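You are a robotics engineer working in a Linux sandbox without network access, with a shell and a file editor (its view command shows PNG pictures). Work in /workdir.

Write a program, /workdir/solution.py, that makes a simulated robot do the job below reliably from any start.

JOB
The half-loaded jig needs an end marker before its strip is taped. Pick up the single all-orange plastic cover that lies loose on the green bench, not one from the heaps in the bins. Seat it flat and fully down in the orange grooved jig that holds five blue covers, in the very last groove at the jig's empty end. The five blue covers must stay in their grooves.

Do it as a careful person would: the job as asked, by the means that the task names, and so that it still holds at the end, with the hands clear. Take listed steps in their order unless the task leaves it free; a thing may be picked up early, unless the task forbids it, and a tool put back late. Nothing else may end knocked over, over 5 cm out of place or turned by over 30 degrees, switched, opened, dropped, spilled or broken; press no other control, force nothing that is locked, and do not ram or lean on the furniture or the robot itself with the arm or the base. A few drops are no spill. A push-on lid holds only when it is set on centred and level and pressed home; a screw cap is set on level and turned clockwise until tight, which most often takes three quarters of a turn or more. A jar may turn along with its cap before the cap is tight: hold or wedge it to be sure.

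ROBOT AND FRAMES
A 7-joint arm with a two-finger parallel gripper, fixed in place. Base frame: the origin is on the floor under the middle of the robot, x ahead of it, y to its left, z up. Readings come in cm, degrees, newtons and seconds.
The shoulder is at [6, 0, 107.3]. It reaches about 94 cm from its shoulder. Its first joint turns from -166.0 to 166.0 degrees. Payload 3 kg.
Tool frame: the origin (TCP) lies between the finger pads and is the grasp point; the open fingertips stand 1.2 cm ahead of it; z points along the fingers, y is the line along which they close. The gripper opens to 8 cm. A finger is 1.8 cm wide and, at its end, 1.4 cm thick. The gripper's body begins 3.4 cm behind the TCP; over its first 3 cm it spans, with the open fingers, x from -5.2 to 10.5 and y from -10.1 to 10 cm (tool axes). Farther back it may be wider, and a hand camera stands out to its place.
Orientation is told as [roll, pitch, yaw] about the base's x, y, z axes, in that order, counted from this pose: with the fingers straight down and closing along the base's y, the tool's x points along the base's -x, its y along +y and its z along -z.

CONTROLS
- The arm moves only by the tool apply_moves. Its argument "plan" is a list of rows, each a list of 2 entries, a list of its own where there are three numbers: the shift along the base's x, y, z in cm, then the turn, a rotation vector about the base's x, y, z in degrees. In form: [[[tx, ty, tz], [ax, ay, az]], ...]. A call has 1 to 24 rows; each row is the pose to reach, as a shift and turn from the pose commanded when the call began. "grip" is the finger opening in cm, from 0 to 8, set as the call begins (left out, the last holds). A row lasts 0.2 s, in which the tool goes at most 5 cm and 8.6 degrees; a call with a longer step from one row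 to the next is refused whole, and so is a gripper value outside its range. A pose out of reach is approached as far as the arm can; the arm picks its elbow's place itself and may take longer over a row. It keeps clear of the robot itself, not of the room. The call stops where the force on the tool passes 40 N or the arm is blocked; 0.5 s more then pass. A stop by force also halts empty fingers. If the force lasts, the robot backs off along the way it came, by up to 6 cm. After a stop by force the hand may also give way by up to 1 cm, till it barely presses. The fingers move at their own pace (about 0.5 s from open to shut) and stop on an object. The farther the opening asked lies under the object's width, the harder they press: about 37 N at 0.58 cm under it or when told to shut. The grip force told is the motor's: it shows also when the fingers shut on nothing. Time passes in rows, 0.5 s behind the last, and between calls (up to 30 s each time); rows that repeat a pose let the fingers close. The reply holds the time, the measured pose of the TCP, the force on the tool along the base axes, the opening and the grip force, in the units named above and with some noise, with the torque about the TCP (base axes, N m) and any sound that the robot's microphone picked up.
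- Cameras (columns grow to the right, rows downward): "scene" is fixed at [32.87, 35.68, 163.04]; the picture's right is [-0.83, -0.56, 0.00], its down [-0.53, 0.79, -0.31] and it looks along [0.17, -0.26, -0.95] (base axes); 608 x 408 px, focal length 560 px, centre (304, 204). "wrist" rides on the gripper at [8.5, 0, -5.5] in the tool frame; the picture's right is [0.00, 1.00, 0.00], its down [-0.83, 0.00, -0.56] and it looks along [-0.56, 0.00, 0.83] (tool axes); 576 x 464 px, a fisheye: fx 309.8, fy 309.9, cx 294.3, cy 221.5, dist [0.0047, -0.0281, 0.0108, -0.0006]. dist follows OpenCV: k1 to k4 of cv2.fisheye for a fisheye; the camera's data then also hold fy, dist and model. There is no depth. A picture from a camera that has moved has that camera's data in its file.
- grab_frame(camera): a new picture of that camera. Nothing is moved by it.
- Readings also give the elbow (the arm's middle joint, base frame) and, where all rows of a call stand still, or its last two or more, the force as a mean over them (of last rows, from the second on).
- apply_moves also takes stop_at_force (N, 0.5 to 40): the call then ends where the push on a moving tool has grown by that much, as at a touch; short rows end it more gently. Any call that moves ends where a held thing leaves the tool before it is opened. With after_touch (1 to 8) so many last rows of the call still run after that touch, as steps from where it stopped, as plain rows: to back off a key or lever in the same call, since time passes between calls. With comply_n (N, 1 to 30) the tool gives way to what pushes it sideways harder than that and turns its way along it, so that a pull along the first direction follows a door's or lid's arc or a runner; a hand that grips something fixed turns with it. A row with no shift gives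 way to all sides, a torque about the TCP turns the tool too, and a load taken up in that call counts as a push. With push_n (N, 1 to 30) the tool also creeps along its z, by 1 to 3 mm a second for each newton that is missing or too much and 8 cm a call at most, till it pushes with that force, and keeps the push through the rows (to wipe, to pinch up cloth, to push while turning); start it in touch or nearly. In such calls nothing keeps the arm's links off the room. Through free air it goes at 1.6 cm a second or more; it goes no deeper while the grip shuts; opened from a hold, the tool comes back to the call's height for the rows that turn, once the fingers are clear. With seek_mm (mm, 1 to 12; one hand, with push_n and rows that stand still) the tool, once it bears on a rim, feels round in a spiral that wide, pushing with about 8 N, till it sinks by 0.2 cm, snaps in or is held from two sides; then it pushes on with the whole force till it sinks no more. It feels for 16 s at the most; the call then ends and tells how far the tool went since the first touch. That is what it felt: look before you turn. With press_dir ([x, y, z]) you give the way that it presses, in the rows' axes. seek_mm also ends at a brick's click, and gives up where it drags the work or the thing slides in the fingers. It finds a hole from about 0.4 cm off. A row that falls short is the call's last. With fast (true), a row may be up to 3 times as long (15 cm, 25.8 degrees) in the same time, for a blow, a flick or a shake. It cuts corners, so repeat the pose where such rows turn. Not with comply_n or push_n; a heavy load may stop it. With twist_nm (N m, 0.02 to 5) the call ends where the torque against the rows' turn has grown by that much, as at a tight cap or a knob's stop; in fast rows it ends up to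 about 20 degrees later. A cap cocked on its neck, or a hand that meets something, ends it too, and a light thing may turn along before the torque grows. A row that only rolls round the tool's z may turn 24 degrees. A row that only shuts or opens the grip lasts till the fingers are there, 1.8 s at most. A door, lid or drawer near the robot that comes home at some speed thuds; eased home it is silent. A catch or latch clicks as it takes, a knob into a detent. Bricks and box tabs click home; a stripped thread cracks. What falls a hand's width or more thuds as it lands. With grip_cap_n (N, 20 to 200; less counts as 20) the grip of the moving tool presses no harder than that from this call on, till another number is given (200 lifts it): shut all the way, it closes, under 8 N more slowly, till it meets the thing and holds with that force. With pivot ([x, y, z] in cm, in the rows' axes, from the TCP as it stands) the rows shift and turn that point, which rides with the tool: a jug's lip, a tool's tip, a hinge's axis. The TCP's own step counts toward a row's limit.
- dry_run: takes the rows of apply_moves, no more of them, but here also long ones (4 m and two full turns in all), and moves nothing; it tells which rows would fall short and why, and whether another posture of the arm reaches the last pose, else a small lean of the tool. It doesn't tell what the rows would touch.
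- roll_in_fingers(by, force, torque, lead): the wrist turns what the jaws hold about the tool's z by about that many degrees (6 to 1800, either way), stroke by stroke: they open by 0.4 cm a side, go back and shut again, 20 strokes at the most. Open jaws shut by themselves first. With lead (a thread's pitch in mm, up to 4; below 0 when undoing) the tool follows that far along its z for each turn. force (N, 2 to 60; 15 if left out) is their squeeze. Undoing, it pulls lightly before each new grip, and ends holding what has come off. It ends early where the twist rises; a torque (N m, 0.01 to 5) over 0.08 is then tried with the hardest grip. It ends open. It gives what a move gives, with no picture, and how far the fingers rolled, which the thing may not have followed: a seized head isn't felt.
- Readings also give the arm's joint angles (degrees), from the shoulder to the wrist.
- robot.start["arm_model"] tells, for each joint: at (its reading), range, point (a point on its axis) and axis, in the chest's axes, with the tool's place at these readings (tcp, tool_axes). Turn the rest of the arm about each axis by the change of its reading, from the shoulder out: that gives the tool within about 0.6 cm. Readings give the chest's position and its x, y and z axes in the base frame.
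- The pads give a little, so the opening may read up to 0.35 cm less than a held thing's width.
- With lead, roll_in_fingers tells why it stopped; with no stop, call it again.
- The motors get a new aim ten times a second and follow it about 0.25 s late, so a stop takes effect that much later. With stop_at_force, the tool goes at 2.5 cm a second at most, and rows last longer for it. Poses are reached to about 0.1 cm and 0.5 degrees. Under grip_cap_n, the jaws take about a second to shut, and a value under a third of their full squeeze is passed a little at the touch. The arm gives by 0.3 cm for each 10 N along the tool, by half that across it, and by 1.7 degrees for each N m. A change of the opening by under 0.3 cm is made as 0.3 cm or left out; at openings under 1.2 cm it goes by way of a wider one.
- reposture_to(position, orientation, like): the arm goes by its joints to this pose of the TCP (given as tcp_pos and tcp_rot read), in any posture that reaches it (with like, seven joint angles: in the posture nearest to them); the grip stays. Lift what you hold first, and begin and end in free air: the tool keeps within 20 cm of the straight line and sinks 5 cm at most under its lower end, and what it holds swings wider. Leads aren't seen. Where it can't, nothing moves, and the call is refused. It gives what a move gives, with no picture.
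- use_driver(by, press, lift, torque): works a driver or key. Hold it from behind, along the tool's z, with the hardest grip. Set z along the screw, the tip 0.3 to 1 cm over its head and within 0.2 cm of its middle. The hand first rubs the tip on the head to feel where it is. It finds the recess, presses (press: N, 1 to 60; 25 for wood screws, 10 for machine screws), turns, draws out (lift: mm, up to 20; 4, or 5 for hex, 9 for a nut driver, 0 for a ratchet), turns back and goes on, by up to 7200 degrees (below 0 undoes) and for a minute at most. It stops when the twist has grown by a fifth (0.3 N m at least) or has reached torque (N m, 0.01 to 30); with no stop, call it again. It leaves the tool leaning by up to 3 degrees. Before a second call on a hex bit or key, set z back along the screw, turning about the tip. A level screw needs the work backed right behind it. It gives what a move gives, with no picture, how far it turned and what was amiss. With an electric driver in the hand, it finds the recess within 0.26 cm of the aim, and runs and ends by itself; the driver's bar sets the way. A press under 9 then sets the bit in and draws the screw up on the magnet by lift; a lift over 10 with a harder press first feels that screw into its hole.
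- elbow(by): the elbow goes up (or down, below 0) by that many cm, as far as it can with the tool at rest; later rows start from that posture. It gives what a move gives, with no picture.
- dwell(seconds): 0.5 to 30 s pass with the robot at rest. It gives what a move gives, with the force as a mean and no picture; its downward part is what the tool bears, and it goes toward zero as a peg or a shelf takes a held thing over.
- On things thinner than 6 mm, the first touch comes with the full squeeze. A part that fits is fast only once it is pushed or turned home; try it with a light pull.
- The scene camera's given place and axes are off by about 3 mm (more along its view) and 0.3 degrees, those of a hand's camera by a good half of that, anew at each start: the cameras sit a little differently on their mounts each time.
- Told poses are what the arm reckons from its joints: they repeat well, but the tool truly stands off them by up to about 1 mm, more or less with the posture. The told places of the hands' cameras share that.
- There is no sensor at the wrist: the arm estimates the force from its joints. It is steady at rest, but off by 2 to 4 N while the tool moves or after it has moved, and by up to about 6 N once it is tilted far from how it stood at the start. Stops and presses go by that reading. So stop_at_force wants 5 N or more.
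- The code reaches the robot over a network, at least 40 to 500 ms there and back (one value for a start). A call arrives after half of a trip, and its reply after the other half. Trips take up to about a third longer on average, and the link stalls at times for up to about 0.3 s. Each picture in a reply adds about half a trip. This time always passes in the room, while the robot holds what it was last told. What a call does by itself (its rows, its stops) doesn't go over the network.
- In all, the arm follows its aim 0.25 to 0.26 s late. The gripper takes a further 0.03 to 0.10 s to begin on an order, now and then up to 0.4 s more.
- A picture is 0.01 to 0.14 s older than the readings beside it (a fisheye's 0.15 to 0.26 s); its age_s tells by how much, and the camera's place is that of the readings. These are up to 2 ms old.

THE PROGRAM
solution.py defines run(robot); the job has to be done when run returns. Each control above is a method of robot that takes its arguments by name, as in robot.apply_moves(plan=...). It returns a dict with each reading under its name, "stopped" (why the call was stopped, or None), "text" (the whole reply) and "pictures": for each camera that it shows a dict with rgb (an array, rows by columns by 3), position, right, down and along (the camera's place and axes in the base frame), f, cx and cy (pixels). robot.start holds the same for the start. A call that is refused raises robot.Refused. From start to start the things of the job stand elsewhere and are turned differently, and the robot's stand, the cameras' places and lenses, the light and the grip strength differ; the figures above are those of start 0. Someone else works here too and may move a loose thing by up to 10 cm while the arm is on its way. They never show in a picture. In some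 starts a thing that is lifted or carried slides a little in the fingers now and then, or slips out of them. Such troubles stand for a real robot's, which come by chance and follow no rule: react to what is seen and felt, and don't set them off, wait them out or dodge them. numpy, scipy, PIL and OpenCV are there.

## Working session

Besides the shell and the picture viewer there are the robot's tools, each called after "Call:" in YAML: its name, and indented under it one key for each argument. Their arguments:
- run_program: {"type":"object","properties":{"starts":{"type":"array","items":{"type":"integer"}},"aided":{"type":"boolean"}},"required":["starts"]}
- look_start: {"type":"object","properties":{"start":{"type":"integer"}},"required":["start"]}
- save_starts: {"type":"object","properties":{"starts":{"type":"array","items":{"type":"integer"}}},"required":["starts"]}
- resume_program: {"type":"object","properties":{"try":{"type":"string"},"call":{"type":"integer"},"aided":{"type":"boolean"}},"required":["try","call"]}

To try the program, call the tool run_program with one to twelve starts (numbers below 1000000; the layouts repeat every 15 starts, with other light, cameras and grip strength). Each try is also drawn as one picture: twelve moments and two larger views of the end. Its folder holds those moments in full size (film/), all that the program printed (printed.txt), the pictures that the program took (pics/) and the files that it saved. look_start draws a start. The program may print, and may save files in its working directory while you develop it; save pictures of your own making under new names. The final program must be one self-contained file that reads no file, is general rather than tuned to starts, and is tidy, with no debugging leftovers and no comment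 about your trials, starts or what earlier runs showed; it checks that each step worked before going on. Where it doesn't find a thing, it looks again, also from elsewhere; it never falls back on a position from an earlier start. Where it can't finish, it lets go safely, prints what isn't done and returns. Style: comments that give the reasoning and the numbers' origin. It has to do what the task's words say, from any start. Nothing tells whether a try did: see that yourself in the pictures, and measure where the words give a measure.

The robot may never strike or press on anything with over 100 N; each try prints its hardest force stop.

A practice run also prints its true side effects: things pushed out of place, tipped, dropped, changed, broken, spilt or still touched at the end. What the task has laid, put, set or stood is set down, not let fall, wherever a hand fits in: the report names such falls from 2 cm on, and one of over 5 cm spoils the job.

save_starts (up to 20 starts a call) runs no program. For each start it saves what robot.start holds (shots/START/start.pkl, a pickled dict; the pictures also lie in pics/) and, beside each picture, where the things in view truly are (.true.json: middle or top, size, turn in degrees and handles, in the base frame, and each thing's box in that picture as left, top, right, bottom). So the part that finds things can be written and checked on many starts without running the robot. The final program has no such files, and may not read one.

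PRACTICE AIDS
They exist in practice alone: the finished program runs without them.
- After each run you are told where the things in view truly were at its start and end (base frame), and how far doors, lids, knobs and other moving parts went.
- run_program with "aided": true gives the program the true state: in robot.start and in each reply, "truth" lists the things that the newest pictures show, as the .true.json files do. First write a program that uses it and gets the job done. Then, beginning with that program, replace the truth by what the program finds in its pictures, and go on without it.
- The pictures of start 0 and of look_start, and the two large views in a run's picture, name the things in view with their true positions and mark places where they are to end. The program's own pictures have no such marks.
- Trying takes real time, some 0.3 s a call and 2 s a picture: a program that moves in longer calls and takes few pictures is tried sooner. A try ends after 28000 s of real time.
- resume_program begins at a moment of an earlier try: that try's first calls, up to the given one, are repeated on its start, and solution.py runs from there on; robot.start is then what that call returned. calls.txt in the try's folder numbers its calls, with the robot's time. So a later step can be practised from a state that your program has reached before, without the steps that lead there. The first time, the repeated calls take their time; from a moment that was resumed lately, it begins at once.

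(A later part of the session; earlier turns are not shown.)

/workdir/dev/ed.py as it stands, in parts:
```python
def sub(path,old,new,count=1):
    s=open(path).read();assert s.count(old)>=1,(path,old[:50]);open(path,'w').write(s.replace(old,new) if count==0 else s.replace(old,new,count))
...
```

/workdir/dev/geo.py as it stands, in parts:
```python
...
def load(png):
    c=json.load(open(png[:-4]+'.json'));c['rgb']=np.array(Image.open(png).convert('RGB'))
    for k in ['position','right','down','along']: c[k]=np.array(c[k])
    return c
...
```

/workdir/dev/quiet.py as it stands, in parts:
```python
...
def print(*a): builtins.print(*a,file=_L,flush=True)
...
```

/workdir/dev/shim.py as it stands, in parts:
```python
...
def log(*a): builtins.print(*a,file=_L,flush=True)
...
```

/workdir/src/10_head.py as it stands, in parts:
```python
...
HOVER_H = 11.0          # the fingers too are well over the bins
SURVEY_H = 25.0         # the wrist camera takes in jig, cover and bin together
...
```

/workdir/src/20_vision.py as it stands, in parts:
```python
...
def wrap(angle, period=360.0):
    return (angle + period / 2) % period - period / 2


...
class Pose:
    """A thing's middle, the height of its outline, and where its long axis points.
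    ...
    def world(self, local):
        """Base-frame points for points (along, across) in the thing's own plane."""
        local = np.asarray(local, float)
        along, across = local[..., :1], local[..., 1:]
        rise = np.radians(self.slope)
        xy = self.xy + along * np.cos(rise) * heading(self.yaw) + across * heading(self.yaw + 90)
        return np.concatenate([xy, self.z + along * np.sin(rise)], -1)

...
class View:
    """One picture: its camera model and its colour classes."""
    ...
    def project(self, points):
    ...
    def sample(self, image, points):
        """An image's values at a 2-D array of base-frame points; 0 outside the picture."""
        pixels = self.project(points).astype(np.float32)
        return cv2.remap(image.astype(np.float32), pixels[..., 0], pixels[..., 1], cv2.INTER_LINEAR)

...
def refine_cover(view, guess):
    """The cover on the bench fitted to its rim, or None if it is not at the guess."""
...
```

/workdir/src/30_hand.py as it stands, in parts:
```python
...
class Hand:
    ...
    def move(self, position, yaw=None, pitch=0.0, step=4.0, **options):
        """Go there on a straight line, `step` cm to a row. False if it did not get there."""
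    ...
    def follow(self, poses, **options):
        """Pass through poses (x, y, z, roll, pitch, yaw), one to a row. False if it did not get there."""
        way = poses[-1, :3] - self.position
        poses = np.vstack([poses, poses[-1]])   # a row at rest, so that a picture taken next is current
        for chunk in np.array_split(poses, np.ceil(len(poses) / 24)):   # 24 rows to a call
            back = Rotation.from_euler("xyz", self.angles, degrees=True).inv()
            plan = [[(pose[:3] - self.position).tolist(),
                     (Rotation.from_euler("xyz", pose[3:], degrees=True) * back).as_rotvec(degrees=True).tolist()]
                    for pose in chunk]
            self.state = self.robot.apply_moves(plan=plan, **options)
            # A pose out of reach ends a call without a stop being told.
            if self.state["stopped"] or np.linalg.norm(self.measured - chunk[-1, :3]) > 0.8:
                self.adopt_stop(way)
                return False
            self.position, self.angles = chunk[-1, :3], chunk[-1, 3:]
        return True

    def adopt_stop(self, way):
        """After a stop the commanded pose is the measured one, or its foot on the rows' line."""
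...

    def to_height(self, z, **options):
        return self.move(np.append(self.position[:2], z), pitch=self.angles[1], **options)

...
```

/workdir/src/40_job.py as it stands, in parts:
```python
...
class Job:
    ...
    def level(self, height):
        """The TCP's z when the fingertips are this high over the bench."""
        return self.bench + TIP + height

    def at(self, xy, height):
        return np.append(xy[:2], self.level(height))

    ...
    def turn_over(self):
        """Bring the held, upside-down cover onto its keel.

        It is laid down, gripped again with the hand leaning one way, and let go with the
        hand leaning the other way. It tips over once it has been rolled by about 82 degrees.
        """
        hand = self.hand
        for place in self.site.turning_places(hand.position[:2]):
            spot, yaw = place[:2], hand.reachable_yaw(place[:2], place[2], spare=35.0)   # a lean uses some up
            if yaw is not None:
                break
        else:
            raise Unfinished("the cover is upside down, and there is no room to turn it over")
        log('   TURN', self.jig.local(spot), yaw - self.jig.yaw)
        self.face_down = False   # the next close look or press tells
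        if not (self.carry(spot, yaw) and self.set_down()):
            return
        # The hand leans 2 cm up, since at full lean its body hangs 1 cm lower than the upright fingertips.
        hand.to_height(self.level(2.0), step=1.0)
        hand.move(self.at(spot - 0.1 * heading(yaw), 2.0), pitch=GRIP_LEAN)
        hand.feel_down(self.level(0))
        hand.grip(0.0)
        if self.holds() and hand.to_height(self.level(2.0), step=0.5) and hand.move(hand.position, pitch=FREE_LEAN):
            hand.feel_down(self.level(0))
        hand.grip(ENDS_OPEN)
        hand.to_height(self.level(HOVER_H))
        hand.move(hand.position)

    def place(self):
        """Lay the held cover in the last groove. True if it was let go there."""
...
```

```bash
cd /workdir; cat dev/e12.py; cat dev/mk.sh; cat dev/ed.py; cut -c1-220 runs/036_start15/log.txt | head -70
```

```text
def run(robot):
    R=Spy(robot);job=Job(R);H=job.hand
    job.find_jig();job.find_cover();room,yaw=job.best_grip(job.cover,False)
    job.travel(groove(job.jig).xy,HOVER_H,job.jig_yaw(job.jig.xy))
    s=H.state;p0=H.position;R0=Rotation.from_euler('xyz',H.angles,degrees=True)
    def dry(xy,yaw):
        poses=[(*((xy+p0[:2])/2),79.3,0,0,(yaw+H.yaw)/2)]+[(*xy,79.3,0,p,yaw) for p in (0,-34,0,30,60)]
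        plan=[[(np.array(p[:3])-p0).tolist(),(Rotation.from_euler('xyz',p[3:],degrees=True)*R0.inv()).as_rotvec(degrees=True).tolist()] for p in poses]
        return robot.dry_run(plan=plan)
    P=job.site.turning_places(p0[:2]);log(len(P))
    for k,p in enumerate(P[:400:10]):
        y=H.reachable_yaw(p[:2],p[2],spare=35.0)
        if y is None: log(k,'noyaw');continue
        r=dry(p[:2],y)
        if k<2: log({a:b for a,b in r.items() if a!='truth'})
        log(k,p[:2].round(),round(np.linalg.norm(p[:2]-SHOULDER)),round(p[2]-bearing(p[:2])),str(r.get('would fall short'))[:60])
#!/bin/bash
# dev build: src + shim (+ optional extra)
cd /workdir
{ cat src/*.py; cat dev/shim.py; echo "_run=run"; echo "def run(robot): _run(Spy(robot))"; for f in "$@"; do cat $f; done; } > solution.py
python -m py_compile solution.py && echo ok
def sub(path,old,new,count=1):
    s=open(path).read();assert s.count(old)>=1,(path,old[:50]);open(path,'w').write(s.replace(old,new) if count==0 else s.replace(old,new,count))
def between(path,a,b,new):
    s=open(path).read();i=s.index(a);j=s.index(b,i) if b else len(s);open(path,'w').write(s[:i]+new+s[j:])
H,V,R,A,J=['/workdir/src/%s.py'%n for n in ('10_head','20_vision','25_room','30_hand','40_job')]
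  [1] look scene T [64.4, 15.5, 76.2] y19 t0 z[76.0, 76.5] rel(12.9,-22.1)
  [2] t=4 [48.87, 30.93, 102.19] [-0.2, 0.1, 100.5] F [0.1, 0.4, 0.4] w 8.0 0.0 J [60, 0, -24, 126, 0, 54, -64] {'grip': 8.0}  []
  [3] look wrist T [64.4, 15.5, 76.2] y19 t0 z[76.0, 76.5] rel(12.9,-22.1)
  [4] look scene T [64.4, 15.5, 76.2] y19 t0 z[76.0, 76.5] rel(12.9,-22.1)
   jig Pose(x=np.float64(48.82321417772573), y=np.float64(28.31201546503468), z=np.float64(77.4063036352879), yaw=np.float64(100.41737852867446), slope=np.float64(-9.340488565953613e-07))
  [5] t=6 [64.89, 15.51, 101.98] [-0.2, 0.0, 100.5] F [-0.6, -0.3, -0.2] w 8.0 0.2 J [48, 16, -36, 109, 11, 58, -93] {'grip': 8.0}  []
  [6] look wrist T [64.4, 15.5, 76.2] y19 t0 z[76.0, 76.5] rel(12.9,-22.1)
  [7] look scene T [64.4, 15.5, 76.2] y19 t0 z[76.0, 76.5] rel(12.9,-22.1)
  [8] t=9 [47.57, 34.82, 87.97] [-0.3, 0.1, 100.5] F [1.8, -0.8, -0.2] w 8.0 0.0 J [66, 18, -25, 129, 12, 36, -69] {}  []
259
0 noyaw
1 noyaw
2 [61. 15.] 57 120 None
3 [62. 14.] 57 105 None
4 [62. 15.] 58 105 None
5 [63. 14.] 58 -90 None
6 noyaw
7 noyaw
8 noyaw
9 noyaw
10 noyaw
11 noyaw
12 noyaw
13 noyaw
14 [34. 44.] 52 -90 None
15 noyaw
16 noyaw
17 [33. 45.] 52 105 None
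18 [34. 47.] 54 90 None
19 [34. 47.] 54 105 None
20 [31. 46.] 52 75 None
21 [35. 48.] 56 90 None
22 noyaw
23 noyaw
24 [34. 48.] 55 75 None
25 [35. 50.] 57 105 None
```

```bash
cd /workdir; cut -c1-200 runs/036_start16/log.txt | tail -45; cat dev/shim.py; cat dev/fd.py; cat dev/inj.py; cat dev/p.py
```

```text
  [1] look scene T [41.1, 65.8, 76.2] y140 t0 z[76.0, 76.5] rel(10.7,-19.3)
  [2] t=5 [22.51, 65.73, 102.21] [0.1, 0.3, 145.6] F [-1.2, -0.5, -1.7] w 8.0 0.0 J [68, 26, 10, 91, -5, 64, -67] {'grip': 8.0}  []
  [3] look wrist T [41.1, 65.8, 76.2] y140 t0 z[76.0, 76.5] rel(10.7,-19.3)
  [4] look scene T [41.1, 65.8, 76.2] y140 t0 z[76.0, 76.5] rel(10.7,-19.3)
   jig Pose(x=np.float64(24.629599351371283), y=np.float64(64.670716947146), z=np.float64(77.54765205883471), yaw=np.float64(145.19724021819488), slope=np.float64(-2.7247082511814224e-08))
  [5] t=8 [41.47, 65.33, 102.12] [0.0, 0.0, 145.3] F [-1.7, -1.0, -1.7] w 8.0 0.0 J [57, 40, 8, 68, -5, 73, -82] {'grip': 8.0}  []
  [6] look wrist T [41.1, 65.8, 76.2] y140 t0 z[76.0, 76.5] rel(10.7,-19.3)
  [7] look scene T [41.1, 65.8, 76.2] y140 t0 z[76.0, 76.5] rel(10.7,-19.3)
  [8] t=11 [19.12, 68.45, 88.15] [0.0, 0.0, 145.4] F [-0.4, -0.7, -0.6] w 8.0 0.1 J [72, 39, 8, 91, -6, 51, -62] {}  []
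272
0 noyaw
{'stopped': None, 'text': 'every row is in reach', 'every row is in reach': '', 'pictures': {}}
1 [ 3. 64.] 65 75 None
2 noyaw
3 noyaw
4 [ 2. 63.] 64 -75 None
5 [ 2. 64.] 65 75 None
6 noyaw
7 noyaw
8 noyaw
9 noyaw
10 noyaw
11 [ 2. 70.] 71 75 None
12 [ 1. 65.] 66 105 None
13 noyaw
14 noyaw
15 [ 0. 65.] 66 105 None
16 [ 1. 68.] 69 105 None
17 noyaw
18 [ 1. 71.] 72 90 None
19 [ 0. 64.] 65 105 None
20 [ 0. 66.] 67 90 None
21 noyaw
22 noyaw
23 noyaw
24 noyaw
25 [ 0. 69.] 70 90 None
26 [-1. 67.] 68 75 None
27 [-1. 70.] 71 90 None

# ---- dev shim
import builtins, pickle
_L=open('log.txt','w')
def log(*a): builtins.print(*a,file=_L,flush=True)
class Spy:
    def __init__(s,r): s.r=r;s.start=r.start;s.Refused=r.Refused;s.n=0;s.truth={};s.note(r.start)
    def note(s,r):
        for t in r.get('truth',[]) or []:
            if t['name']!='plastic cover': s.truth[t['name'].split()[0]+(t['name'][-1] if 'jig number' in t['name'] else '')]=t
        s.fresh=any(t['name'].startswith('filmless') for t in r.get('truth',[]) or [])
    def tr(s):
        c=s.truth.get('filmless');g=s.truth.get('tenth')
        if not c or not g: return ''
        G=Pose(*g['top'],g['yaw']);l=G.local(c['centre'])
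        return 'T%s %s y%d t%d z%s rel(%.1f,%.1f)'%('' if s.fresh else '(old)',c['centre'],c['yaw'],c['tilt'],c['foot_top_z'],*l)
    def __getattr__(s,n):
        f=getattr(s.r,n)
        def call(**k):
            r=f(**k);s.n+=1
            if n=='grab_frame':
                s.note(r);pickle.dump(r,open('f%03d.pkl'%s.n,'wb'));log('  [%d] look'%s.n,k['camera'],s.tr())
            elif 'tcp_pos' in r:
                log('  [%d] t=%.0f'%(s.n,r['clock']),r['tcp_pos'],r['tcp_rot'],'F',r['contact_force'],'w',r['width'],r['gripper_force'],'J',[round(a) for a in r['joint angles']],{a:b for a,b in k.items() if a!='plan'},(r['stopped'] or '')[:60],[l for l in r['text'].split('\n') if 'sound' in l or 'heard' in l])
            return r
        return call
# dev: put the cover face down first; HIDE -> the job is not told that it tumbled
def run(robot):
    R=Spy(robot);job=Job(R);H=job.hand;rng=np.random.default_rng(2)
    job.find_jig();home=job.jig.world([18.5,5.0])[:2]
    for _ in range(12):
        job.find_cover()
        if R.truth['filmless']['tilt']>90: break
        on=job.site.on_jig(job.cover);room,yaw=job.best_grip(job.cover,on)
        if room<0 and not on and job.make_room(): job.let_go();continue
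        if (job.pick_from_jig(yaw) if on else job.pick_from_bench(yaw)) and job.carry(home,job.jig_yaw(home)):
            H.move(job.at(home,rng.uniform(3,4.5)),pitch=rng.uniform(40,55));H.grip(8)
        job.cover=Pose(*H.position[:2],76,0);job.let_go()
    log('INJECT facedown',R.truth['filmless']['tilt']);job.tumbled=False;job.face_down=False
    job.do();print('done')
# dev: lose the cover on the way, K times, then let the job finish
ATTEMPTS=36
_carry=Job.carry
def _inj(self,xy,yaw):
    if not hasattr(self,'rng'):
        self.rng=np.random.default_rng(int(self.hand.robot.start['pictures']['wrist']['rgb'].sum())%100000+SEED);self.k=0
    H=self.hand
    if self.k>=K or self.site.jig_distance(xy)>0: return _carry(self,xy,yaw)
    self.k+=1;r=self.rng
    rows,heights=self.site.route(np.append(H.position[:2],H.yaw),np.append(xy,yaw),H.yaw_range(xy))
    P=np.column_stack([rows[:,:2],self.level(heights),np.zeros((len(rows),2)),rows[:,2]])
    near=np.flatnonzero(self.site.jig_distance(rows[:,:2])<NEAR);k=max(1,r.choice(near))
    if not(H.to_height(self.level(heights[0]),step=1.0) and H.follow(P[:k])): return False
    log('INJECT',self.k,self.jig.local(rows[k,:2]),rows[k,2]-self.jig.yaw,heights[k])
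    H.follow(P[k:k+2],grip=8.0);H.look()
    return False
Job.carry=_inj
K,SEED,NEAR=4,0,3.0
```

```bash
cd /workdir; cat src/20_vision.py
```

```text
# ---------------------------------------------------------------- geometry

def heading(yaw):
    return np.array([np.cos(np.radians(yaw)), np.sin(np.radians(yaw))])


def bearing(points):
    """The direction in which points lie from the shoulder."""
    return np.degrees(np.arctan2(points[..., 1] - SHOULDER[1], points[..., 0] - SHOULDER[0]))


def wrap(angle, period=360.0):
    return (angle + period / 2) % period - period / 2


def lattice(x0, x1, y0, y1, step):
    """Points that fill a rectangle, its border included."""
    xs = np.linspace(x0, x1, max(2, round((x1 - x0) / step) + 1))
    ys = np.linspace(y0, y1, max(2, round((y1 - y0) / step) + 1))
    return np.stack(np.meshgrid(xs, ys), -1).reshape(-1, 2)


@dataclass
class Pose:
    """A thing's middle, the height of its outline, and where its long axis points.

    The jig's axis points to its empty end. A slope above 0 lifts the end that the
    axis points to.
    """
    x: float
    y: float
    z: float
    yaw: float
    slope: float = 0.0

    @property
    def xy(self):
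        return np.array([self.x, self.y])

    def world(self, local):
        """Base-frame points for points (along, across) in the thing's own plane."""
        local = np.asarray(local, float)
        along, across = local[..., :1], local[..., 1:]
        rise = np.radians(self.slope)
        xy = self.xy + along * np.cos(rise) * heading(self.yaw) + across * heading(self.yaw + 90)
        return np.concatenate([xy, self.z + along * np.sin(rise)], -1)

    def local(self, points):
        offset = np.asarray(points, float)[..., :2] - self.xy
        return np.stack([offset @ heading(self.yaw), offset @ heading(self.yaw + 90)], -1)


def box_distance(pose, length, width, points):
    """Distance of points from a rectangle, below 0 inside it."""
    out = np.abs(pose.local(points)) - [length / 2, width / 2]
    return np.linalg.norm(np.maximum(out, 0), axis=-1) + np.minimum(out.max(-1), 0)


def jig_outline():
    """Points and outward normals on the long sides and the four ears of the jig's top.

    The notches between the ears are left out: a cover beside one would pass for its edge.
    """
    rows = []
    for side in (-1, 1):
        rows += [(x, side * JIG_W / 2, 0, side) for x in np.linspace(-7.8, 7.8, 40)]
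        for ear in (-1, 1):
            rows += [(side * JIG_L / 2, ear * y, side, 0) for y in np.linspace(2.35, 3.15, 9)]
    return np.array(rows, float)


def cover_outline():
    """Points and outward normals on the cover's rim: two straights, two half circles."""
    radius, straight = COVER_W / 2, (COVER_L - COVER_W) / 2
    rows = []
    for side in (-1, 1):
        rows += [(x, side * radius, 0, side) for x in np.linspace(-straight, straight, 25)]
        for angle in np.linspace(-70, 70, 15):
            nx, ny = heading(angle)
            rows.append((side * (straight + radius * nx), radius * ny, side * nx, ny))
    return np.array(rows, float)


JIG_OUTLINE, COVER_OUTLINE = jig_outline(), cover_outline()
COVER_CORE = lattice(-2.4, 2.4, -0.3, 0.3, 0.2)[None]


# ---------------------------------------------------------------- pictures

def white_balance(picture):
    """Channel gains that make the picture's dull parts (floor, arm, fingers) grey."""
    rgb = cv2.blur(np.asarray(picture["rgb"], np.float32)[..., :3], (5, 5)).reshape(-1, 3)
    high, low = rgb.max(1), rgb.min(1)
    dull = rgb[(high - low < 0.35 * high) & (high > 50) & (high < 235)]
    if len(dull) < 2000:
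        return np.ones(3, np.float32)
    return np.median(dull.mean(1, keepdims=True) / dull, axis=0)


class View:
    """One picture: its camera model and its colour classes."""

    def __init__(self, picture, gains):
        self.cam = picture
        self.position = np.array(picture["position"], float)
        self.axes = np.array([picture["right"], picture["down"], picture["along"]], float)
        self.rgb = np.asarray(picture["rgb"], np.float32)[..., :3] * gains
        self.r, self.g, self.b = cv2.split(cv2.GaussianBlur(self.rgb, (0, 0), 0.7))

    def project(self, points):
        x, y, z = np.moveaxis((np.asarray(points, float) - self.position) @ self.axes.T, -1, 0)
        radius = np.hypot(x, y) + 1e-9
        if self.cam.get("model") == "fisheye":
            angle = np.arctan2(radius, z)
            bend = sum(k * angle ** (2 * i + 2) for i, k in enumerate(self.cam["dist"]))
            scale = np.where(angle < 1.4, angle * (1 + bend), 9.0) / radius
        else:
            scale = 1 / np.maximum(z, 1e-3)
        return np.stack([self.cam["cx"] + self.cam["f"] * scale * x,
                         self.cam["cy"] + self.cam.get("fy", self.cam["f"]) * scale * y], -1)

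    def sample(self, image, points):
        """An image's values at a 2-D array of base-frame points; 0 outside the picture."""
        pixels = self.project(points).astype(np.float32)
        return cv2.remap(image.astype(np.float32), pixels[..., 0], pixels[..., 1], cv2.INTER_LINEAR)

    # The classes are ratios between channels, so that exposure matters little. Orange is
    # kept wide, since it turns pale yellow where it is overexposed.
    @cached_property
    def orange(self):
        r, g, b = self.r, self.g, self.b
        return (r - b > 0.13 * r + 10) & (r - g > 0.15 * (r - b)) & (g - b > -0.1 * r)

    @cached_property
    def blue(self):
        return (self.b - self.r > 0.2 * self.b + 10) & (self.b - self.g > 0.08 * (self.b - self.r))

    @cached_property
    def bin_blue(self):
        """The bins' blue has less green in it than the covers' film."""
        return self.blue & (self.g - self.r < 0.55 * (self.b - self.r))

    @cached_property
    def lit_blue(self):
        """Bright enough for a bin's rim; its walls, which seem wider from above, are darker."""
        return self.b > 0.8 * np.percentile(self.b[self.bin_blue], 70) if self.bin_blue.any() else self.blue

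    @cached_property
    def green(self):
        return (self.g - self.r > 0.15 * self.g + 3) & (self.g > self.b)

    @cached_property
    def linear(self):
        """The colours in linear light (display gamma 2.2), where white sheen just adds."""
        return (self.rgb / 255) ** 2.2

    @cached_property
    def warmth(self):
        """High on lit orange; low on the jig's shaded walls, the bench and its glare."""
        r, _, b = cv2.split(self.linear)
        return r - b

    @cached_property
    def hue(self):
        """0 for red, 1 for yellow."""
        r, g, b = cv2.split(cv2.GaussianBlur(self.linear, (0, 0), 1.0))
        return (g - b) / np.maximum(r - b, 1e-4)


class TopView:
    """A square, level patch of the world as a View shows it."""

    def __init__(self, view, centre, z, half, cell):
        self.view, self.cell, self.z = view, cell, z
        self.corner = np.asarray(centre, float)[:2] - half
        ticks = np.arange(0, 2 * half + cell / 2, cell)
        self.xy = self.corner + np.stack(np.meshgrid(ticks, ticks), -1)
        points = np.dstack([self.xy, np.full(self.xy.shape[:2], z)])
        self.pixels = view.project(points).astype(np.float32)

    def warp(self, image):
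        return cv2.remap(image.astype(np.float32), self.pixels, None, cv2.INTER_LINEAR)

    def mask(self, image):
        return self.warp(image) > 0.5

    def at(self, image, points):
        """Values of a top-view image at base-frame points."""
        index = np.rint((points[..., :2] - self.corner) / self.cell).astype(int)
        index = np.clip(index, 0, len(image) - 1)
        return image[index[..., 1], index[..., 0]]

    def silhouette(self, jig):
        """What the jig, top and walls, takes up of this view."""
        eye = self.view.position
        rays = [eye[:2] + (self.xy - eye[:2]) * (z - eye[2]) / (self.z - eye[2])
                for z in np.linspace(jig.z - JIG_H, jig.z, 3)]
        return box_distance(jig, JIG_L, JIG_W, rays).min(0) < 0.1

    def disc(self, radius):
        size = 2 * round(radius / self.cell) + 1
        return cv2.getStructuringElement(cv2.MORPH_ELLIPSE, (size, size))

    def grown(self, mask, radius):
        return cv2.dilate(mask.astype(np.uint8), self.disc(radius)) > 0

    def closed(self, mask, radius):
        return cv2.morphologyEx(mask.astype(np.uint8), cv2.MORPH_CLOSE, self.disc(radius)) > 0

    def opened(self, mask, radius):
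        return cv2.morphologyEx(mask.astype(np.uint8), cv2.MORPH_OPEN, self.disc(radius)) > 0

    def distances(self, mask):
        """How far each cell is from the nearest one of the mask."""
        return cv2.distanceTransform((~mask).astype(np.uint8), cv2.DIST_L2, 5) * self.cell

    def blobs(self, mask, least, most):
        """The connected parts of a mask with an area (cm2) between these limits."""
        count, labels, stats, _ = cv2.connectedComponentsWithStats(mask.astype(np.uint8))
        areas = stats[:, cv2.CC_STAT_AREA] * self.cell ** 2
        return [labels == i for i in range(1, count) if least <= areas[i] <= most]


def find_edges(view, image, outline, pose, reach):
    """Where `image` falls off along each normal of an outline, within `reach` of it.

    Gives the indices of the outline points that have such an edge, and its offsets.
    """
    spacing = 0.02
    steps = np.arange(-reach - 0.2, reach + 0.21, spacing)
    rays = pose.world(outline[:, None, :2] + steps[:, None] * outline[:, None, 2:])
    pixels = view.project(rays)
    in_picture = ((pixels > 1) & (pixels < np.array(image.shape[::-1]) - 2)).all((1, 2))
    level = cv2.GaussianBlur(view.sample(image, rays), (0, 0), 2.0, sigmaY=1e-3)
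    fall = -np.gradient(level, axis=1)
    margin = round(0.2 / spacing)
    peak = fall[:, margin:-margin].argmax(1) + margin
    rows = np.arange(len(outline))
    inner, outer = level[rows, peak - margin], level[rows, peak + margin]
    # Contrast is judged ray by ray, as the hand's shadow takes up to 9/10 of the light.
    clear = (inner > 0.03 * np.percentile(inner, 80) + 1e-4) & (outer < 0.6 * inner)
    use = np.flatnonzero(in_picture & clear & (peak > margin) & (peak < len(steps) - margin - 1))
    return use, steps[peak[use]]


def fit_outline(view, image, outline, guess, freedom, reaches):
    """Lay an outline on the edges of `image`. Gives the pose and which points met an edge.

    `freedom` is the prior spread of x, y, z, yaw and slope; `reaches` are the search
    distances of the rounds. A sixth unknown is how many pixels blur has moved all edges out.
    """
    first = np.array([guess.x, guess.y, guess.z, guess.yaw, guess.slope])
    pose, change = guess, np.zeros(6)
    met = np.zeros(len(outline), bool)
    for reach in reaches:
        use, offsets = find_edges(view, image, outline, pose, reach)
        met[:] = False
        if len(use) < 12:
            break
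        points, normals = outline[use, :2], outline[use, 2:]
        edges = view.project(pose.world(points + offsets[:, None] * normals))
        here = view.project(pose.world(points))
        tangent = view.project(pose.world(points + normals[:, ::-1] * [0.01, -0.01])) - here
        outward = tangent[:, ::-1] * [1, -1] / np.linalg.norm(tangent, axis=1, keepdims=True)
        outward *= np.sign(((view.project(pose.world(points + 0.01 * normals)) - here) * outward).sum(1))[:, None]

        def misses(change):
            model = view.project(Pose(*(first + change[:5] * freedom)).world(points))
            return ((model - edges) * outward).sum(1) + 0.3 * change[5]

        def residuals(change):
            miss = misses(change)   # Cauchy-damped from a pixel on, so that strays count little
            return np.concatenate([np.sign(miss) * np.sqrt(np.log1p(miss ** 2)), change])

        change = least_squares(residuals, change, max_nfev=30).x
        pose = Pose(*(first + change[:5] * freedom))
        met[use] = np.abs(misses(change)) < 1.5
    return pose, met


def find_jig(view, centre, bench, half=45.0):
    """The jig with blue covers in one half and bare grooves in the other, or None."""
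    top = TopView(view, centre, bench + JIG_H, half, 0.2)
    orange, blue = top.mask(view.orange), top.mask(view.blue)
    blue = top.closed(blue, 0.5)   # bridges the ribs and the glints on the film
    solid = top.closed(orange | blue, 0.3)
    blue_part, bare_part = lattice(-7.0, -0.5, -2.5, 2.5, 0.7), lattice(0.6, 7.2, -3.0, 3.0, 0.7)
    around = JIG_OUTLINE[::3, :2] + 1.6 * JIG_OUTLINE[::3, 2:]
    best, best_score = None, 0.72
    for blob in top.blobs(blue, 22, 60):   # five covers side by side fill 7.2 x 6.2 cm
        for yaw in np.arange(0, 360, 3.0):
            middle = top.xy[blob].mean(0) - GROOVES[2] * heading(yaw)
            pose = Pose(*middle, top.z, yaw)
            score = (top.at(blue, pose.world(blue_part)).mean()
                     * top.at(orange, pose.world(bare_part)).mean()
                     * (1 - 0.7 * top.at(solid, pose.world(around)).mean()))
            if score > best_score:
                best, best_score = pose, score
    return best and refine_jig(view, best, (1.0, 0.6, 0.3))


def refine_jig(view, guess, reaches, height_freedom=0.2):
    """The jig fitted to the edges of its top face, or None if it is not at the guess."""
    jig, met = fit_outline(view, view.warmth, JIG_OUTLINE, guess,
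                           (1, 1, height_freedom, 5, 1e-3), reaches)
    nx, ny = JIG_OUTLINE[met, 2:].T
    # Both long sides and the empty end must be seen, for they fix the last groove.
    if min((ny > 0).sum(), (ny < 0).sum()) < 8 or (nx > 0).sum() < 6:
        return None
    return jig


def groove(jig, index=-1):
    """The pose of a cover that lies fully down in that groove."""
    x, y, z = jig.world([GROOVES[index], 0.0])
    return Pose(x, y, z - GROOVE_DEPTH + COVER_RIM, jig.yaw - 90)


def find_cover_on_bench(view, centre, bench, jig=None, half=45.0):
    """A lone orange bar of the cover's size with bench around it, or None.

    The covers in the bins fail this: they have no green around them.
    """
    top = TopView(view, centre, bench + COVER_RIM, half, 0.15)
    orange, blue, green = top.mask(view.orange), top.mask(view.blue), top.mask(view.green)
    red_level, green_level = top.warp(view.r), top.warp(view.g)
    pictured = np.pad(top.mask(np.ones_like(view.r))[1:-1, 1:-1], 1)
    # Against the jig or the amber tape (hue 0.8, the cover's 0.3) it shows once they are cut away.
    hidden = top.silhouette(jig) if jig else np.zeros_like(orange)
    orange, blue = orange & ~hidden, blue & ~hidden
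    masks = top.closed(orange, 0.15), top.opened(orange & (top.warp(view.hue) < 0.55), 0.3)
    best, best_misfit = None, 1.0
    for blob in (blob for mask in masks for blob in top.blobs(mask, 4.0, 13.0)):   # it covers 7.7 cm2
        points = top.xy[blob]
        middle = points.mean(0)
        edge = top.grown(blob, 0.5) & ~blob
        ring = top.grown(blob, 2.5) & ~blob & ~edge
        # Parts of jigs make orange bars too: where cut off, beside blue covers, or as
        # side walls, which are darker than the bench. Glare may whiten much of the
        # bench, hence only a fifth of it need be green.
        if (not pictured[edge].all() or blue[edge].mean() > 0.15 or green[ring].mean() < 0.2
                or np.median(red_level[blob]) < np.median(green_level[ring & green])):
            continue
        spread, axes = np.linalg.eigh(np.cov(points.T))
        width, length = np.sqrt(spread * 12) * [1.02, 1.04]   # a bar's sides, for rounded ends
        # Blur and the cover's own side add about 0.2 cm to its width; the jig may hide 0.4.
        slack = 0.4 * (hidden[edge].mean() > 0.15)
        misfit = np.linalg.norm([(length - COVER_L) / 1.1, (width - COVER_W - 0.2 + slack / 2) / (0.6 + slack / 2),
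                                 (orange | blue)[ring].mean() / 0.6, np.linalg.norm(middle - centre[:2]) / 80])
        if misfit < best_misfit:
            best, best_misfit = Pose(*middle, top.z, np.degrees(np.arctan2(axes[1, 1], axes[0, 1]))), misfit
    return best


def coverness(view, jig):
    """1 where a picture has the cover's colour, 0 on the jig's top and off orange.

    The cover's plastic is redder: its hue is about 0.72 of the jig's in the same light.
    """
    bare = jig.world(lattice(0.6, 7.2, -3.3, 3.3, 0.3))[None]
    seen = view.sample(view.orange, bare) > 0.99
    if seen.sum() < 30:
        return np.zeros_like(view.r)
    jig_hue = np.percentile(view.sample(view.hue, bare)[seen], 60)
    return view.orange * np.clip((0.93 - view.hue / jig_hue) / 0.2, 0, 1)


def find_cover_by_jig(view, jig):
    """The cover on the jig, leaning on it or lying close beside it, or None.

    The camera must be low and over the jig: the hand's shade then keeps the two oranges
    from bleaching, and the jig's side walls, as red as the cover, are hidden.
    """
    top = TopView(view, jig.xy, jig.z + COVER_RIM / 2, 14.0, 0.1)
    image = top.warp(coverness(view, jig)) * (box_distance(jig, JIG_L, JIG_W, top.xy) < 5.5)
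    patch = lattice(-4, 4, -4, 4, top.cell).reshape(81, 81, 2)
    best, best_score = None, 0.4   # thin red seams, as round the blue covers, reach about 0.2
    for yaw in np.arange(0, 180, 3.0):
        outside = box_distance(Pose(0, 0, 0, yaw), COVER_L - COVER_W, 0, patch) - COVER_W / 2
        bar, fringe = outside < 0, (outside > 0.15) & (outside < 0.65)
        score = cv2.filter2D(image, -1, bar / bar.sum() - fringe / fringe.sum())
        if score.max() > best_score:
            best, best_score = Pose(*top.xy.reshape(-1, 2)[score.argmax()], top.z, yaw), score.max()
    if best is None:
        return None
    # Only a cover that lies flat on the jig is seen at its full length at this height.
    filled = min(top.at(image, best.world(side * lattice(2.3, 2.9, -0.3, 0.3, 0.1))).mean() for side in (-1, 1))
    if filled > 0.4 and box_distance(jig, JIG_L, JIG_W, best.xy) < 0:
        return best
    # Else each end that is not well over the jig is down on the bench, further along its ray.
    ends, eye = best.world([[-2.5, 0], [2.5, 0]]), view.position
    down = box_distance(jig, JIG_L, JIG_W, ends) > -0.8
    ends[down] = eye + (ends[down] - eye) * (jig.z - JIG_H + COVER_RIM - eye[2]) / (top.z - eye[2])
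    dx, dy, dz = ends[1] - ends[0]
    return Pose(*ends.mean(0), np.degrees(np.arctan2(dy, dx)), np.degrees(np.arctan2(dz, np.hypot(dx, dy))))


def fit_rim(view, image, guess, freedom):
    """The cover fitted to an image that is 1 on it and 0 around, or None if it is not at the guess."""
    image = cv2.GaussianBlur(image.astype(np.float32), (0, 0), 0.8)
    # Seen aslant, its thickness makes it about 0.25 cm wider than its rim.
    outline = COVER_OUTLINE + COVER_OUTLINE[:, 3:] * [0, 0.125, 0, 0]
    cover, met = fit_outline(view, image, outline, guess, freedom, (1.0, 0.5, 0.3, 0.25))
    return cover if met.mean() > 0.55 and view.sample(image, cover.world(COVER_CORE)).mean() > 0.5 else None


def refine_cover(view, guess):
    """The cover on the bench fitted to its rim, or None if it is not at the guess."""
    on_orange = view.sample(view.orange, guess.world(COVER_CORE)) > 0.99
    if on_orange.sum() < 10:
        return None
    # In the hand's shade the amber tape passes for orange, but is yellower than the cover.
    own_hue = np.percentile(view.sample(view.hue, guess.world(COVER_CORE))[on_orange], 75)
    return fit_rim(view, view.orange & (view.hue < own_hue + 0.2), guess, (1, 1, 0.05, 8, 1e-3))


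def shows_keel(view, cover):
    """Whether a close picture shows the creases that run along the cover's underside."""
    along, across = np.arange(-2.2, 2.2, 0.03), np.arange(-0.9, 0.91, 0.03)
    points = cover.world(np.stack(np.meshgrid(along, across), -1))
    profile = np.log(view.sample(view.rgb[..., 1], points) + 5).mean(1)
    # The second derivative passes creases and drops the face's even shading. It comes to
    # 0.0017 at most on the face and to 0.0028 or more on the underside.
    creases = gaussian_filter1d(profile, 2.5, order=2)[np.abs(across) < 0.25]
    return np.sqrt(np.mean(creases ** 2)) > 0.0022


def blue_covers_in_place(view, jig):
    """How many of the first grooves show a blue cover from end to end."""
    strip = lattice(-2.6, 2.6, -0.35, 0.35, 0.1)
    count = 0
    for index in range(BLUE_COUNT):
        points = groove(jig, index).world(strip)[None]
        # Glints whiten parts of the film, so the test is for no orange and some blue.
        count += view.sample(view.orange, points).mean() < 0.15 and view.sample(view.blue, points).mean() > 0.3
    return count
```

```bash
cd /workdir; cat > dev/e.py <<'EOF'
from ed import *
sub(A,'''            # A pose out of reach ends a call without a stop being told.
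            if self.state["stopped"] or np.linalg.norm(self.measured - chunk[-1, :3]) > 0.8:
''','''            # A pose out of reach ends a call without a stop being told.
            if (self.state["stopped"] or np.linalg.norm(self.measured - chunk[-1, :3]) > 0.8
                    or abs(wrap(self.state["tcp_rot"] - chunk[-1, 3:])).max() > 4.0):
''')
sub(A,'''    def to_height(self, z, **options):''','''    def restore_posture(self, joints):
        """Keep the pose, in free air, and bring the arm back near these joint angles."""
        try:
            self.state = self.robot.reposture_to(position=self.position.tolist(),
                                                 orientation=wrap(self.angles).tolist(), like=joints)
        except self.robot.Refused:
            return   # nothing has moved
        self.adopt_stop(np.zeros(3))

    def to_height(self, z, **options):''')
sub(J,'''        # The hand leans 2 cm up, since''','''        posture = hand.state["joint angles"]
        # The hand leans 2 cm up, since''')
sub(J,'''        hand.to_height(self.level(HOVER_H))
        hand.move(hand.position)
''','''        hand.to_height(self.level(HOVER_H))
        hand.move(self.at(hand.position, SURVEY_H))
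        hand.restore_posture(posture)   # each deep lean winds the shoulder further toward its stop
''')
EOF
cd dev; python e.py; cd ..; cat dev/e11.py; grep -n "J \[" runs/033_start15/log.txt | awk 'NR%12==0' | cut -c1-150 | head -40; cat dev/sum.py
```

```text
def run(robot):
    global GRIP_LEAN,FREE_LEAN
    R=Spy(robot);job=Job(R);H=job.hand;rng=np.random.default_rng(1)
    job.find_jig();home=job.jig.world([18.5,5.0])[:2]
    def truth():
        job.travel(home+0*heading(0),HOVER_H+4,job.jig_yaw(home),grip=8.0);H.look()
        if not R.fresh: job.survey(home)
        return R.truth['filmless']
    def grab():
        for _ in range(4):
            try: job.find_cover()
            except Unfinished: raise SystemExit
            room,yaw=job.best_grip(job.cover,job.site.on_jig(job.cover))
            if room<0 and job.make_room(): job.let_go();continue
            job.tumbled=True
            if job.pick_from_jig(yaw) if job.site.on_jig(job.cover) else job.pick_from_bench(yaw): return
            job.let_go()
        raise SystemExit
    def quick(c):
        xy=np.array(c['centre'][:2]);y=job.jig.yaw+wrap(c['yaw']+90-job.jig.yaw,180)
        if np.linalg.norm(xy-home)>5: return grab()
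        job.travel(xy,HOVER_H,y,grip=7.6);H.to_height(job.level(.5));H.feel_down(job.level(-.5));H.grip(0)
        if not job.holds(): job.let_go();grab()
    c=R.truth['filmless'];grab();todo=list(VAR)
    for _ in range(4*len(VAR)):
        if not todo: break
        if c['tilt']>90:
            GRIP_LEAN,FREE_LEAN=todo[0];todo.pop(0);seen=job.face_down
            job.turn_over();at=H.position[:2].copy();y=H.yaw;c=truth()
            log('RES',GRIP_LEAN,FREE_LEAN,'keel seen',seen,'->',c['tilt'],Pose(*at,0,y).local(c['centre']).round(1),R.fresh)
        else:
            ok=job.carry(home,job.jig_yaw(home))
            if not ok: job.let_go();job.cover=Pose(*H.position[:2],76,0);c=truth();grab();continue
            h=rng.uniform(2,4.5);H.move(job.at(home,h),pitch=rng.uniform(30,55));H.grip(8);c=truth();log('DROP',round(h,1),c['tilt'])
        grab() if c['tilt']>90 else quick(c)
    job.let_go()
import sys,re
for d in sys.argv[1:]:
  print('==',d);last='';out=[];n=''
  for l in open(d+'/log.txt'):
    l=l.rstrip().replace('np.float64','').replace('np.float32','')
    l=re.sub(r'-?\d\.\d+e-\d+','0',l);l=re.sub(r'(\d+\.\d)\d+',lambda m:'%.1f'%float(m.group(0)) if 'PRESS' not in l else '%.2f'%float(m.group(0)),l);l=re.sub(r'Pose|[xyz]=|yaw=|slope=|[(),]|array','',l);l=re.sub(r' +',' ',l)
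    if ' look ' in l: last=re.sub(r' z\[.*\]','',l.split('wrist')[-1].split('scene')[-1]);n=l.split(']')[0].strip()+']';continue
    if l.startswith(' ['):
        if 'left the tool' in l or 'passe' in l or 'blocked' in l: out.append(re.sub(r'\] \[.*\}','',l)[:110])
        continue
    if l.startswith((' cover',' jig',' held',' inspect')): continue
    if l.startswith('ATTEMPT'): out.append('\n'+n+l.replace('ATTEMPT','').replace('on_jig False','').replace('on_jig True','ON').replace('down False','').replace('blocked False','').replace(' True','').rstrip()+' |'+last)
    elif l.startswith('INJECT'): out.append('\n'+l)
    else: out.append(re.sub(r'DRAG .*\[','DRAG [',l)[:60])
  L=' ;'.join(out).split('\n');k=0
  for i,x in enumerate(L):
    key=lambda s:s.split('|')[-1][:38]
    if i>1 and key(x)==key(L[i-1])==key(L[i-2]): k+=1;continue
    if k: print('   ...',k,'more');k=0
    print(x[:210])
  if k: print('   ...',k,'more')
  print(open(d+'/printed.txt').read().strip()[-90:])
```

```bash
cd /workdir; grep -n -E "ATTEMPT|PRESS|TURN|INJECT" runs/033_start15/log.txt | cut -c1-260 | sed -e 's/np.float64//g'; ls runs/033_start15 | head -100 | tr '\n' ' '
```

```text
121:INJECT facedown 180
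130:ATTEMPT Pose(x=(41.11480399439779), y=(43.61310639462635), z=(76.23873452283055), yaw=(-170.1489985689939), slope=0.0) on_jig False room 0.97721004 99.8510014310061 down False blocked False
170:   PRESS 1.5900000000000034 0.46999999999999886
172:ATTEMPT Pose(x=(47.48603830624255), y=(34.81843398592693), z=(77.66311791628928), yaw=(10.50274438269281), slope=0.0) on_jig True room 0.9790697 100.50274438269281 down True blocked False
178:   TURN [14.5645859   9.72201222] -137.25767161676137
186:ATTEMPT Pose(x=(33.18427835051547), y=(37.894768041237164), z=(76.39999999999999), yaw=(124.00352899718727), slope=0.0) on_jig False room 6.966785825330132 34.003528997187274 down False blocked False
204:   TURN [13.70013756 10.22649546] -137.59288388665396
212:ATTEMPT Pose(x=(36.70730769230764), y=(36.71576923076923), z=(76.39999999999999), yaw=(75.51442175859468), slope=0.0) on_jig False room 6.64654428762031 165.51442175859466 down False blocked False
230:   TURN [18.28461699  9.03315712] 60.14465875460235
254:ATTEMPT Pose(x=(37.99160427807491), y=(44.0457219251337), z=(76.46), yaw=(72.238910673567), slope=0.0) on_jig False room 5.4697685 162.238910673567 down False blocked False
283:ATTEMPT Pose(x=(46.85544485631099), y=(33.051420303244576), z=(77.84960301733743), yaw=(12.0), slope=0.0) on_jig True room 2.3553493 102.0 down False blocked False
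313:   PRESS 1.6099999999999994 0.4200000000000017
315:ATTEMPT Pose(x=(47.54119154090115), y=(34.797986250230565), z=(77.72128600700677), yaw=(10.456071631803852), slope=0.0) on_jig True room 1.0372097 100.45607163180387 down True blocked False
321:   TURN [18.67172276  9.98591589] 61.14182279544134
329:ATTEMPT Pose(x=(40.48111716621249), y=(39.63544959128058), z=(76.46), yaw=(-156.42458569398462), slope=0.0) on_jig False room 3.3725593 113.57541430601538 down False blocked False
347:   TURN [18.31583886  9.31646767] 60.36617793094787
371:ATTEMPT Pose(x=(37.629363395225425), y=(44.11267904509287), z=(76.44999999999999), yaw=(71.98597493921528), slope=0.0) on_jig False room 5.7088385 161.98597493921528 down False blocked False
412:   PRESS 1.5900000000000034 0.44999999999998863
414:ATTEMPT Pose(x=(47.54578199954911), y=(34.799699095749936), z=(77.73603813955827), yaw=(10.470338270842731), slope=0.0) on_jig True room 1.0372097 100.47033827084273 down True blocked False
420:   TURN [18.67420888  9.98292467] 61.12447139430661
443:ATTEMPT Pose(x=(36.87500000000004), y=(44.12581081081089), z=(76.46), yaw=(73.31460415371339), slope=0.0) on_jig False room 6.308839 163.3146041537134 down False blocked False
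472:ATTEMPT Pose(x=(46.59683648047447), y=(34.044052740513564), z=(77.84907344280792), yaw=(24.0), slope=0.0) on_jig True room 1.5153496 114.0 down False blocked False
502:   PRESS 1.5900000000000034 0.44999999999998863
504:ATTEMPT Pose(x=(47.47801786967461), y=(34.79997473645438), z=(77.73381370601919), yaw=(10.599530159480736), slope=0.0) on_jig True room 0.9790697 100.59953015948074 down True blocked False
510:   TURN [18.69668806  9.95580939] 61.05587965486555
534:ATTEMPT Pose(x=(36.844456521739176), y=(44.12540760869565), z=(76.46), yaw=(74.25490351318409), slope=0.0) on_jig False room 6.249769 164.2549035131841 down False blocked False
565:ATTEMPT Pose(x=(37.35343324250675), y=(37.40678474114447), z=(76.46), yaw=(120.01071229387506), slope=0.0) on_jig False room 3.2365933196060412 30.010712293875002 down False blocked False
590:ATTEMPT Pose(x=(41.420156249999934), y=(32.33898437499996), z=(76.46), yaw=(93.75696485675361), slope=0.0) on_jig False room 1.5399877288459465 183.75696485675357 down False blocked False
632:   PRESS 1.5699999999999932 0.23000000000000398
calls.txt f001.pkl f003.pkl f004.pkl f006.pkl f007.pkl f009.pkl f012.pkl f015.pkl f019.pkl f026.pkl f027.pkl f038.pkl f039.pkl f041.pkl f044.pkl f047.pkl f051.pkl f057.pkl f058.pkl f060.pkl f063.pkl f066.pkl f070.pkl f076.pkl f077.pkl f079.pkl f082.pkl f085.pkl f089.pkl f097.pkl f098.pkl f099.pkl f101.pkl f102.pkl f104.pkl f105.pkl f107.pkl f110.pkl f113.pkl f116.pkl f120.pkl f127.pkl f147.pkl f148.pkl f150.pkl f153.pkl f156.pkl f160.pkl f166.pkl f167.pkl f169.pkl f172.pkl f175.pkl f179.pkl f201.pkl f202.pkl f204.pkl f207.pkl f210.pkl f214.pkl f220.pkl f221.pkl f224.pkl f233.pkl f240.pkl f260.pkl f261.pkl f263.pkl f266.pkl f269.pkl f273.pkl f295.pkl f296.pkl f298.pkl f301.pkl f304.pkl f308.pkl f312.pkl f319.pkl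 f354.pkl f355.pkl f357.pkl f360.pkl f363.pkl f367.pkl f373.pkl f374.pkl f377.pkl f386.pkl f393.pkl f429.pkl f430.pkl f432.pkl f435.pkl f438.pkl f442.pkl f452.pkl f453.pkl f455.pkl 
```

```bash
cd /workdir; sed -n 254,284p runs/033_start15/log.txt | cut -c1-200 | sed -e 's/np.float64//g'; cat > dev/k1.py <<'EOF'
import sys,pickle,re,glob
src=''.join(open(f).read() for f in sorted(glob.glob('/workdir/src/*.py')))
exec(src)
d='/workdir/runs/033_start15/'
ims=[]
for n in (70,89,214,308,367,442):
    r=pickle.load(open(d+'f%03d.pkl'%n,'rb'));p=r['pictures']['wrist'];v=View(p,np.ones(3,np.float32))
    t=[t for t in r['truth'] if t['name'].startswith('filmless')][0]
    g=Pose(*t['centre'][:2],76.38,t['yaw']);c=refine_cover(v,g) or g
    along, across = np.arange(-2.2, 2.2, 0.03), np.arange(-0.9, 0.91, 0.03)
    pts = c.world(np.stack(np.meshgrid(along, across), -1))
    o=[]
    for ch in range(3):
        profile = np.log(v.sample(v.rgb[..., ch], pts) + 5).mean(1)
        cr = gaussian_filter1d(profile, 2.5, order=2)[np.abs(across) < 0.25];o.append(round(float(np.sqrt(np.mean(cr**2))),4))
    print(n,t['tilt'],o)
    u=v.project([*c.xy,76.4]).astype(int);ims.append(cv2.resize(np.asarray(p['rgb'])[max(0,u[1]-50):u[1]+50,u[0]-130:u[0]+130,:3],(520,200)))
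cv2.imwrite('/workdir/dev/o.png',np.vstack([np.hstack(ims[i:i+2]) for i in (0,2,4)])[...,::-1])
EOF
python dev/k1.py
```

```text
ATTEMPT Pose(x=(37.99160427807491), y=(44.0457219251337), z=(76.46), yaw=(72.238910673567), slope=0.0) on_jig False room 5.4697685 162.238910673567 down False b
  [203] t=321 [37.94, 44.11, 88.28] [0.3, -0.2, 162.1] F [0.4, -0.7, -1.7] w 7.57 0.0 {'grip': 7.6}  []
  [204] look wrist T [37.8, 44.0, 76.2] y-108 t180 z[76.0, 76.5] rel(-7.7,11.0)
   cover Pose(x=(37.791025892966395), y=(44.043373646145504), z=(76.45381694157636), yaw=(72.31086469273626), slope=(-2.266561422528247e-07))
  [205] t=322 [37.73, 44.13, 88.3] [0.3, -0.2, 162.0] F [0.5, -1.0, -1.2] w 7.57 0.1 {}  []
  [206] t=326 [37.75, 44.13, 81.58] [0.3, -0.2, 162.0] F [-0.2, -2.0, 1.0] w 7.57 0.1 {'stop_at_force': 8.0}  []
  [207] look wrist T [37.8, 44.0, 76.2] y-108 t180 z[76.0, 76.5] rel(-7.7,11.0)
   cover Pose(x=(37.84464336900005), y=(43.964996432480156), z=(76.3930903791937), yaw=(72.39540584517455), slope=(2.1935665896829604e-07))
  [208] t=327 [37.76, 44.03, 81.58] [0.3, -0.2, 162.5] F [0.2, -1.3, 0.3] w 7.57 0.0 {}  []
  [209] t=329 [37.79, 44.02, 78.25] [0.3, -0.2, 162.5] F [0.2, -1.1, 1.8] w 7.57 0.0 {'stop_at_force': 8.0}  []
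  [210] look wrist T [37.8, 44.0, 76.2] y-108 t180 z[76.0, 76.5] rel(-7.7,11.0)
   cover Pose(x=(37.77826582742625), y=(43.980073256134986), z=(76.34239723585894), yaw=(72.73871684345625), slope=(-1.3266144784591813e-07))
  [211] t=330 [37.71, 44.01, 78.25] [0.3, -0.2, 162.5] F [0.9, -0.9, 1.5] w 7.57 0.1 {}  []
  [212] t=334 [37.68, 44.01, 77.34] [0.3, -0.2, 162.5] F [0.5, -0.6, 1.5] w 7.57 0.1 {'stop_at_force': 6.0}  []
  [213] t=336 [37.75, 44.0, 77.28] [0.0, -0.1, 162.5] F [-0.3, -1.3, 0.9] w 7.56 0.2 {'stop_at_force': 6.0} stopped in row 6: the force on the tool changed by as much a []
  [214] look wrist T [37.8, 44.0, 76.2] y-108 t180 z[76.0, 76.5] rel(-7.7,11.0)
   cover Pose(x=(37.72697918695502), y=(43.99188033397975), z=(76.30255131612611), yaw=(72.72342997268093), slope=(-4.3103378411748435e-07))
  [215] t=337 [37.74, 44.01, 77.31] [0.3, -0.1, 162.5] F [-1.0, -0.8, 0.2] w 6.06 21.4 {'grip': 0.0}  []
   ROUTE [1.0, 1.0, 1.0, 1.0, 1.0, 1.3, 2.3, 2.3, 2.3, 2.3, 2.3, 2.3, 2.3]
  [216] t=339 [37.73, 44.03, 78.25] [0.3, -0.1, 162.5] F [-0.8, -0.6, -2.0] w 6.06 21.2 {}  []
  [217] t=343 [47.96, 31.96, 79.61] [0.0, -0.2, 100.5] F [-0.7, 0.1, -0.2] w 0.0 16.4 {} stopped in row 14: the held thing left the tool; the command []
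  [218] t=344 [47.93, 31.94, 88.24] [0.2, -0.2, 100.6] F [-0.4, -1.6, 0.4] w 0.0 16.2 {}  []
  [219] t=346 [47.94, 32.0, 102.27] [0.3, 0.1, 100.6] F [0.8, -2.0, 0.2] w 8.0 0.0 {'grip': 8.0}  []
  [220] look wrist T [46.7, 33.0, 77.8] y-168 t179 z[77.5, 78.1] rel(-1.1,-1.5)
  [221] look scene T [46.7, 33.0, 77.8] y-168 t179 z[77.5, 78.1] rel(-1.1,-1.5)
  [222] t=348 [47.5, 34.82, 88.27] [0.3, 0.2, 100.6] F [0.7, -1.6, -0.4] w 8.0 0.0 {'grip': 8.0}  []
  [223] t=349 [47.44, 34.86, 81.54] [0.3, 0.2, 100.6] F [-0.8, -1.3, -0.5] w 8.0 0.0 {}  []
  [224] look wrist T [46.7, 33.0, 77.8] y-168 t179 z[77.5, 78.1] rel(-1.1,-1.5)
   inspect Pose(x=(46.85544485631099), y=(33.051420303244576), z=(77.84960301733743), yaw=(12.0), slope=0.0) [5.06541691 0.9957668 ]
ATTEMPT Pose(x=(46.85544485631099), y=(33.051420303244576), z=(77.84960301733743), yaw=(12.0), slope=0.0) on_jig True room 2.3553493 102.0 down False blocked Fa
  [225] t=351 [47.51, 34.85, 88.26] [0.1, 0.0, 100.6] F [-0.5, -0.8, -0.2] w 8.0 0.1 {}  []
70 0 [0.001, 0.0012, 0.0024]
89 0 [0.0006, 0.0009, 0.0018]
214 180 [0.0007, 0.0018, 0.0041]
308 180 [0.0006, 0.0019, 0.0037]
367 180 [0.0007, 0.0021, 0.0043]Traceback (most recent call last):
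  File "/workdir/dev/k1.py", line 8, in <module>
    t=[t for t in r['truth'] if t['name'].startswith('filmless')][0]
      ~~~~~~~~~~~~~~~~~~~~~~~~~~~~~~~~~~~~~~~~~~~~~~~~~~~~~~~~~~~^^^
IndexError: list index out of range
```

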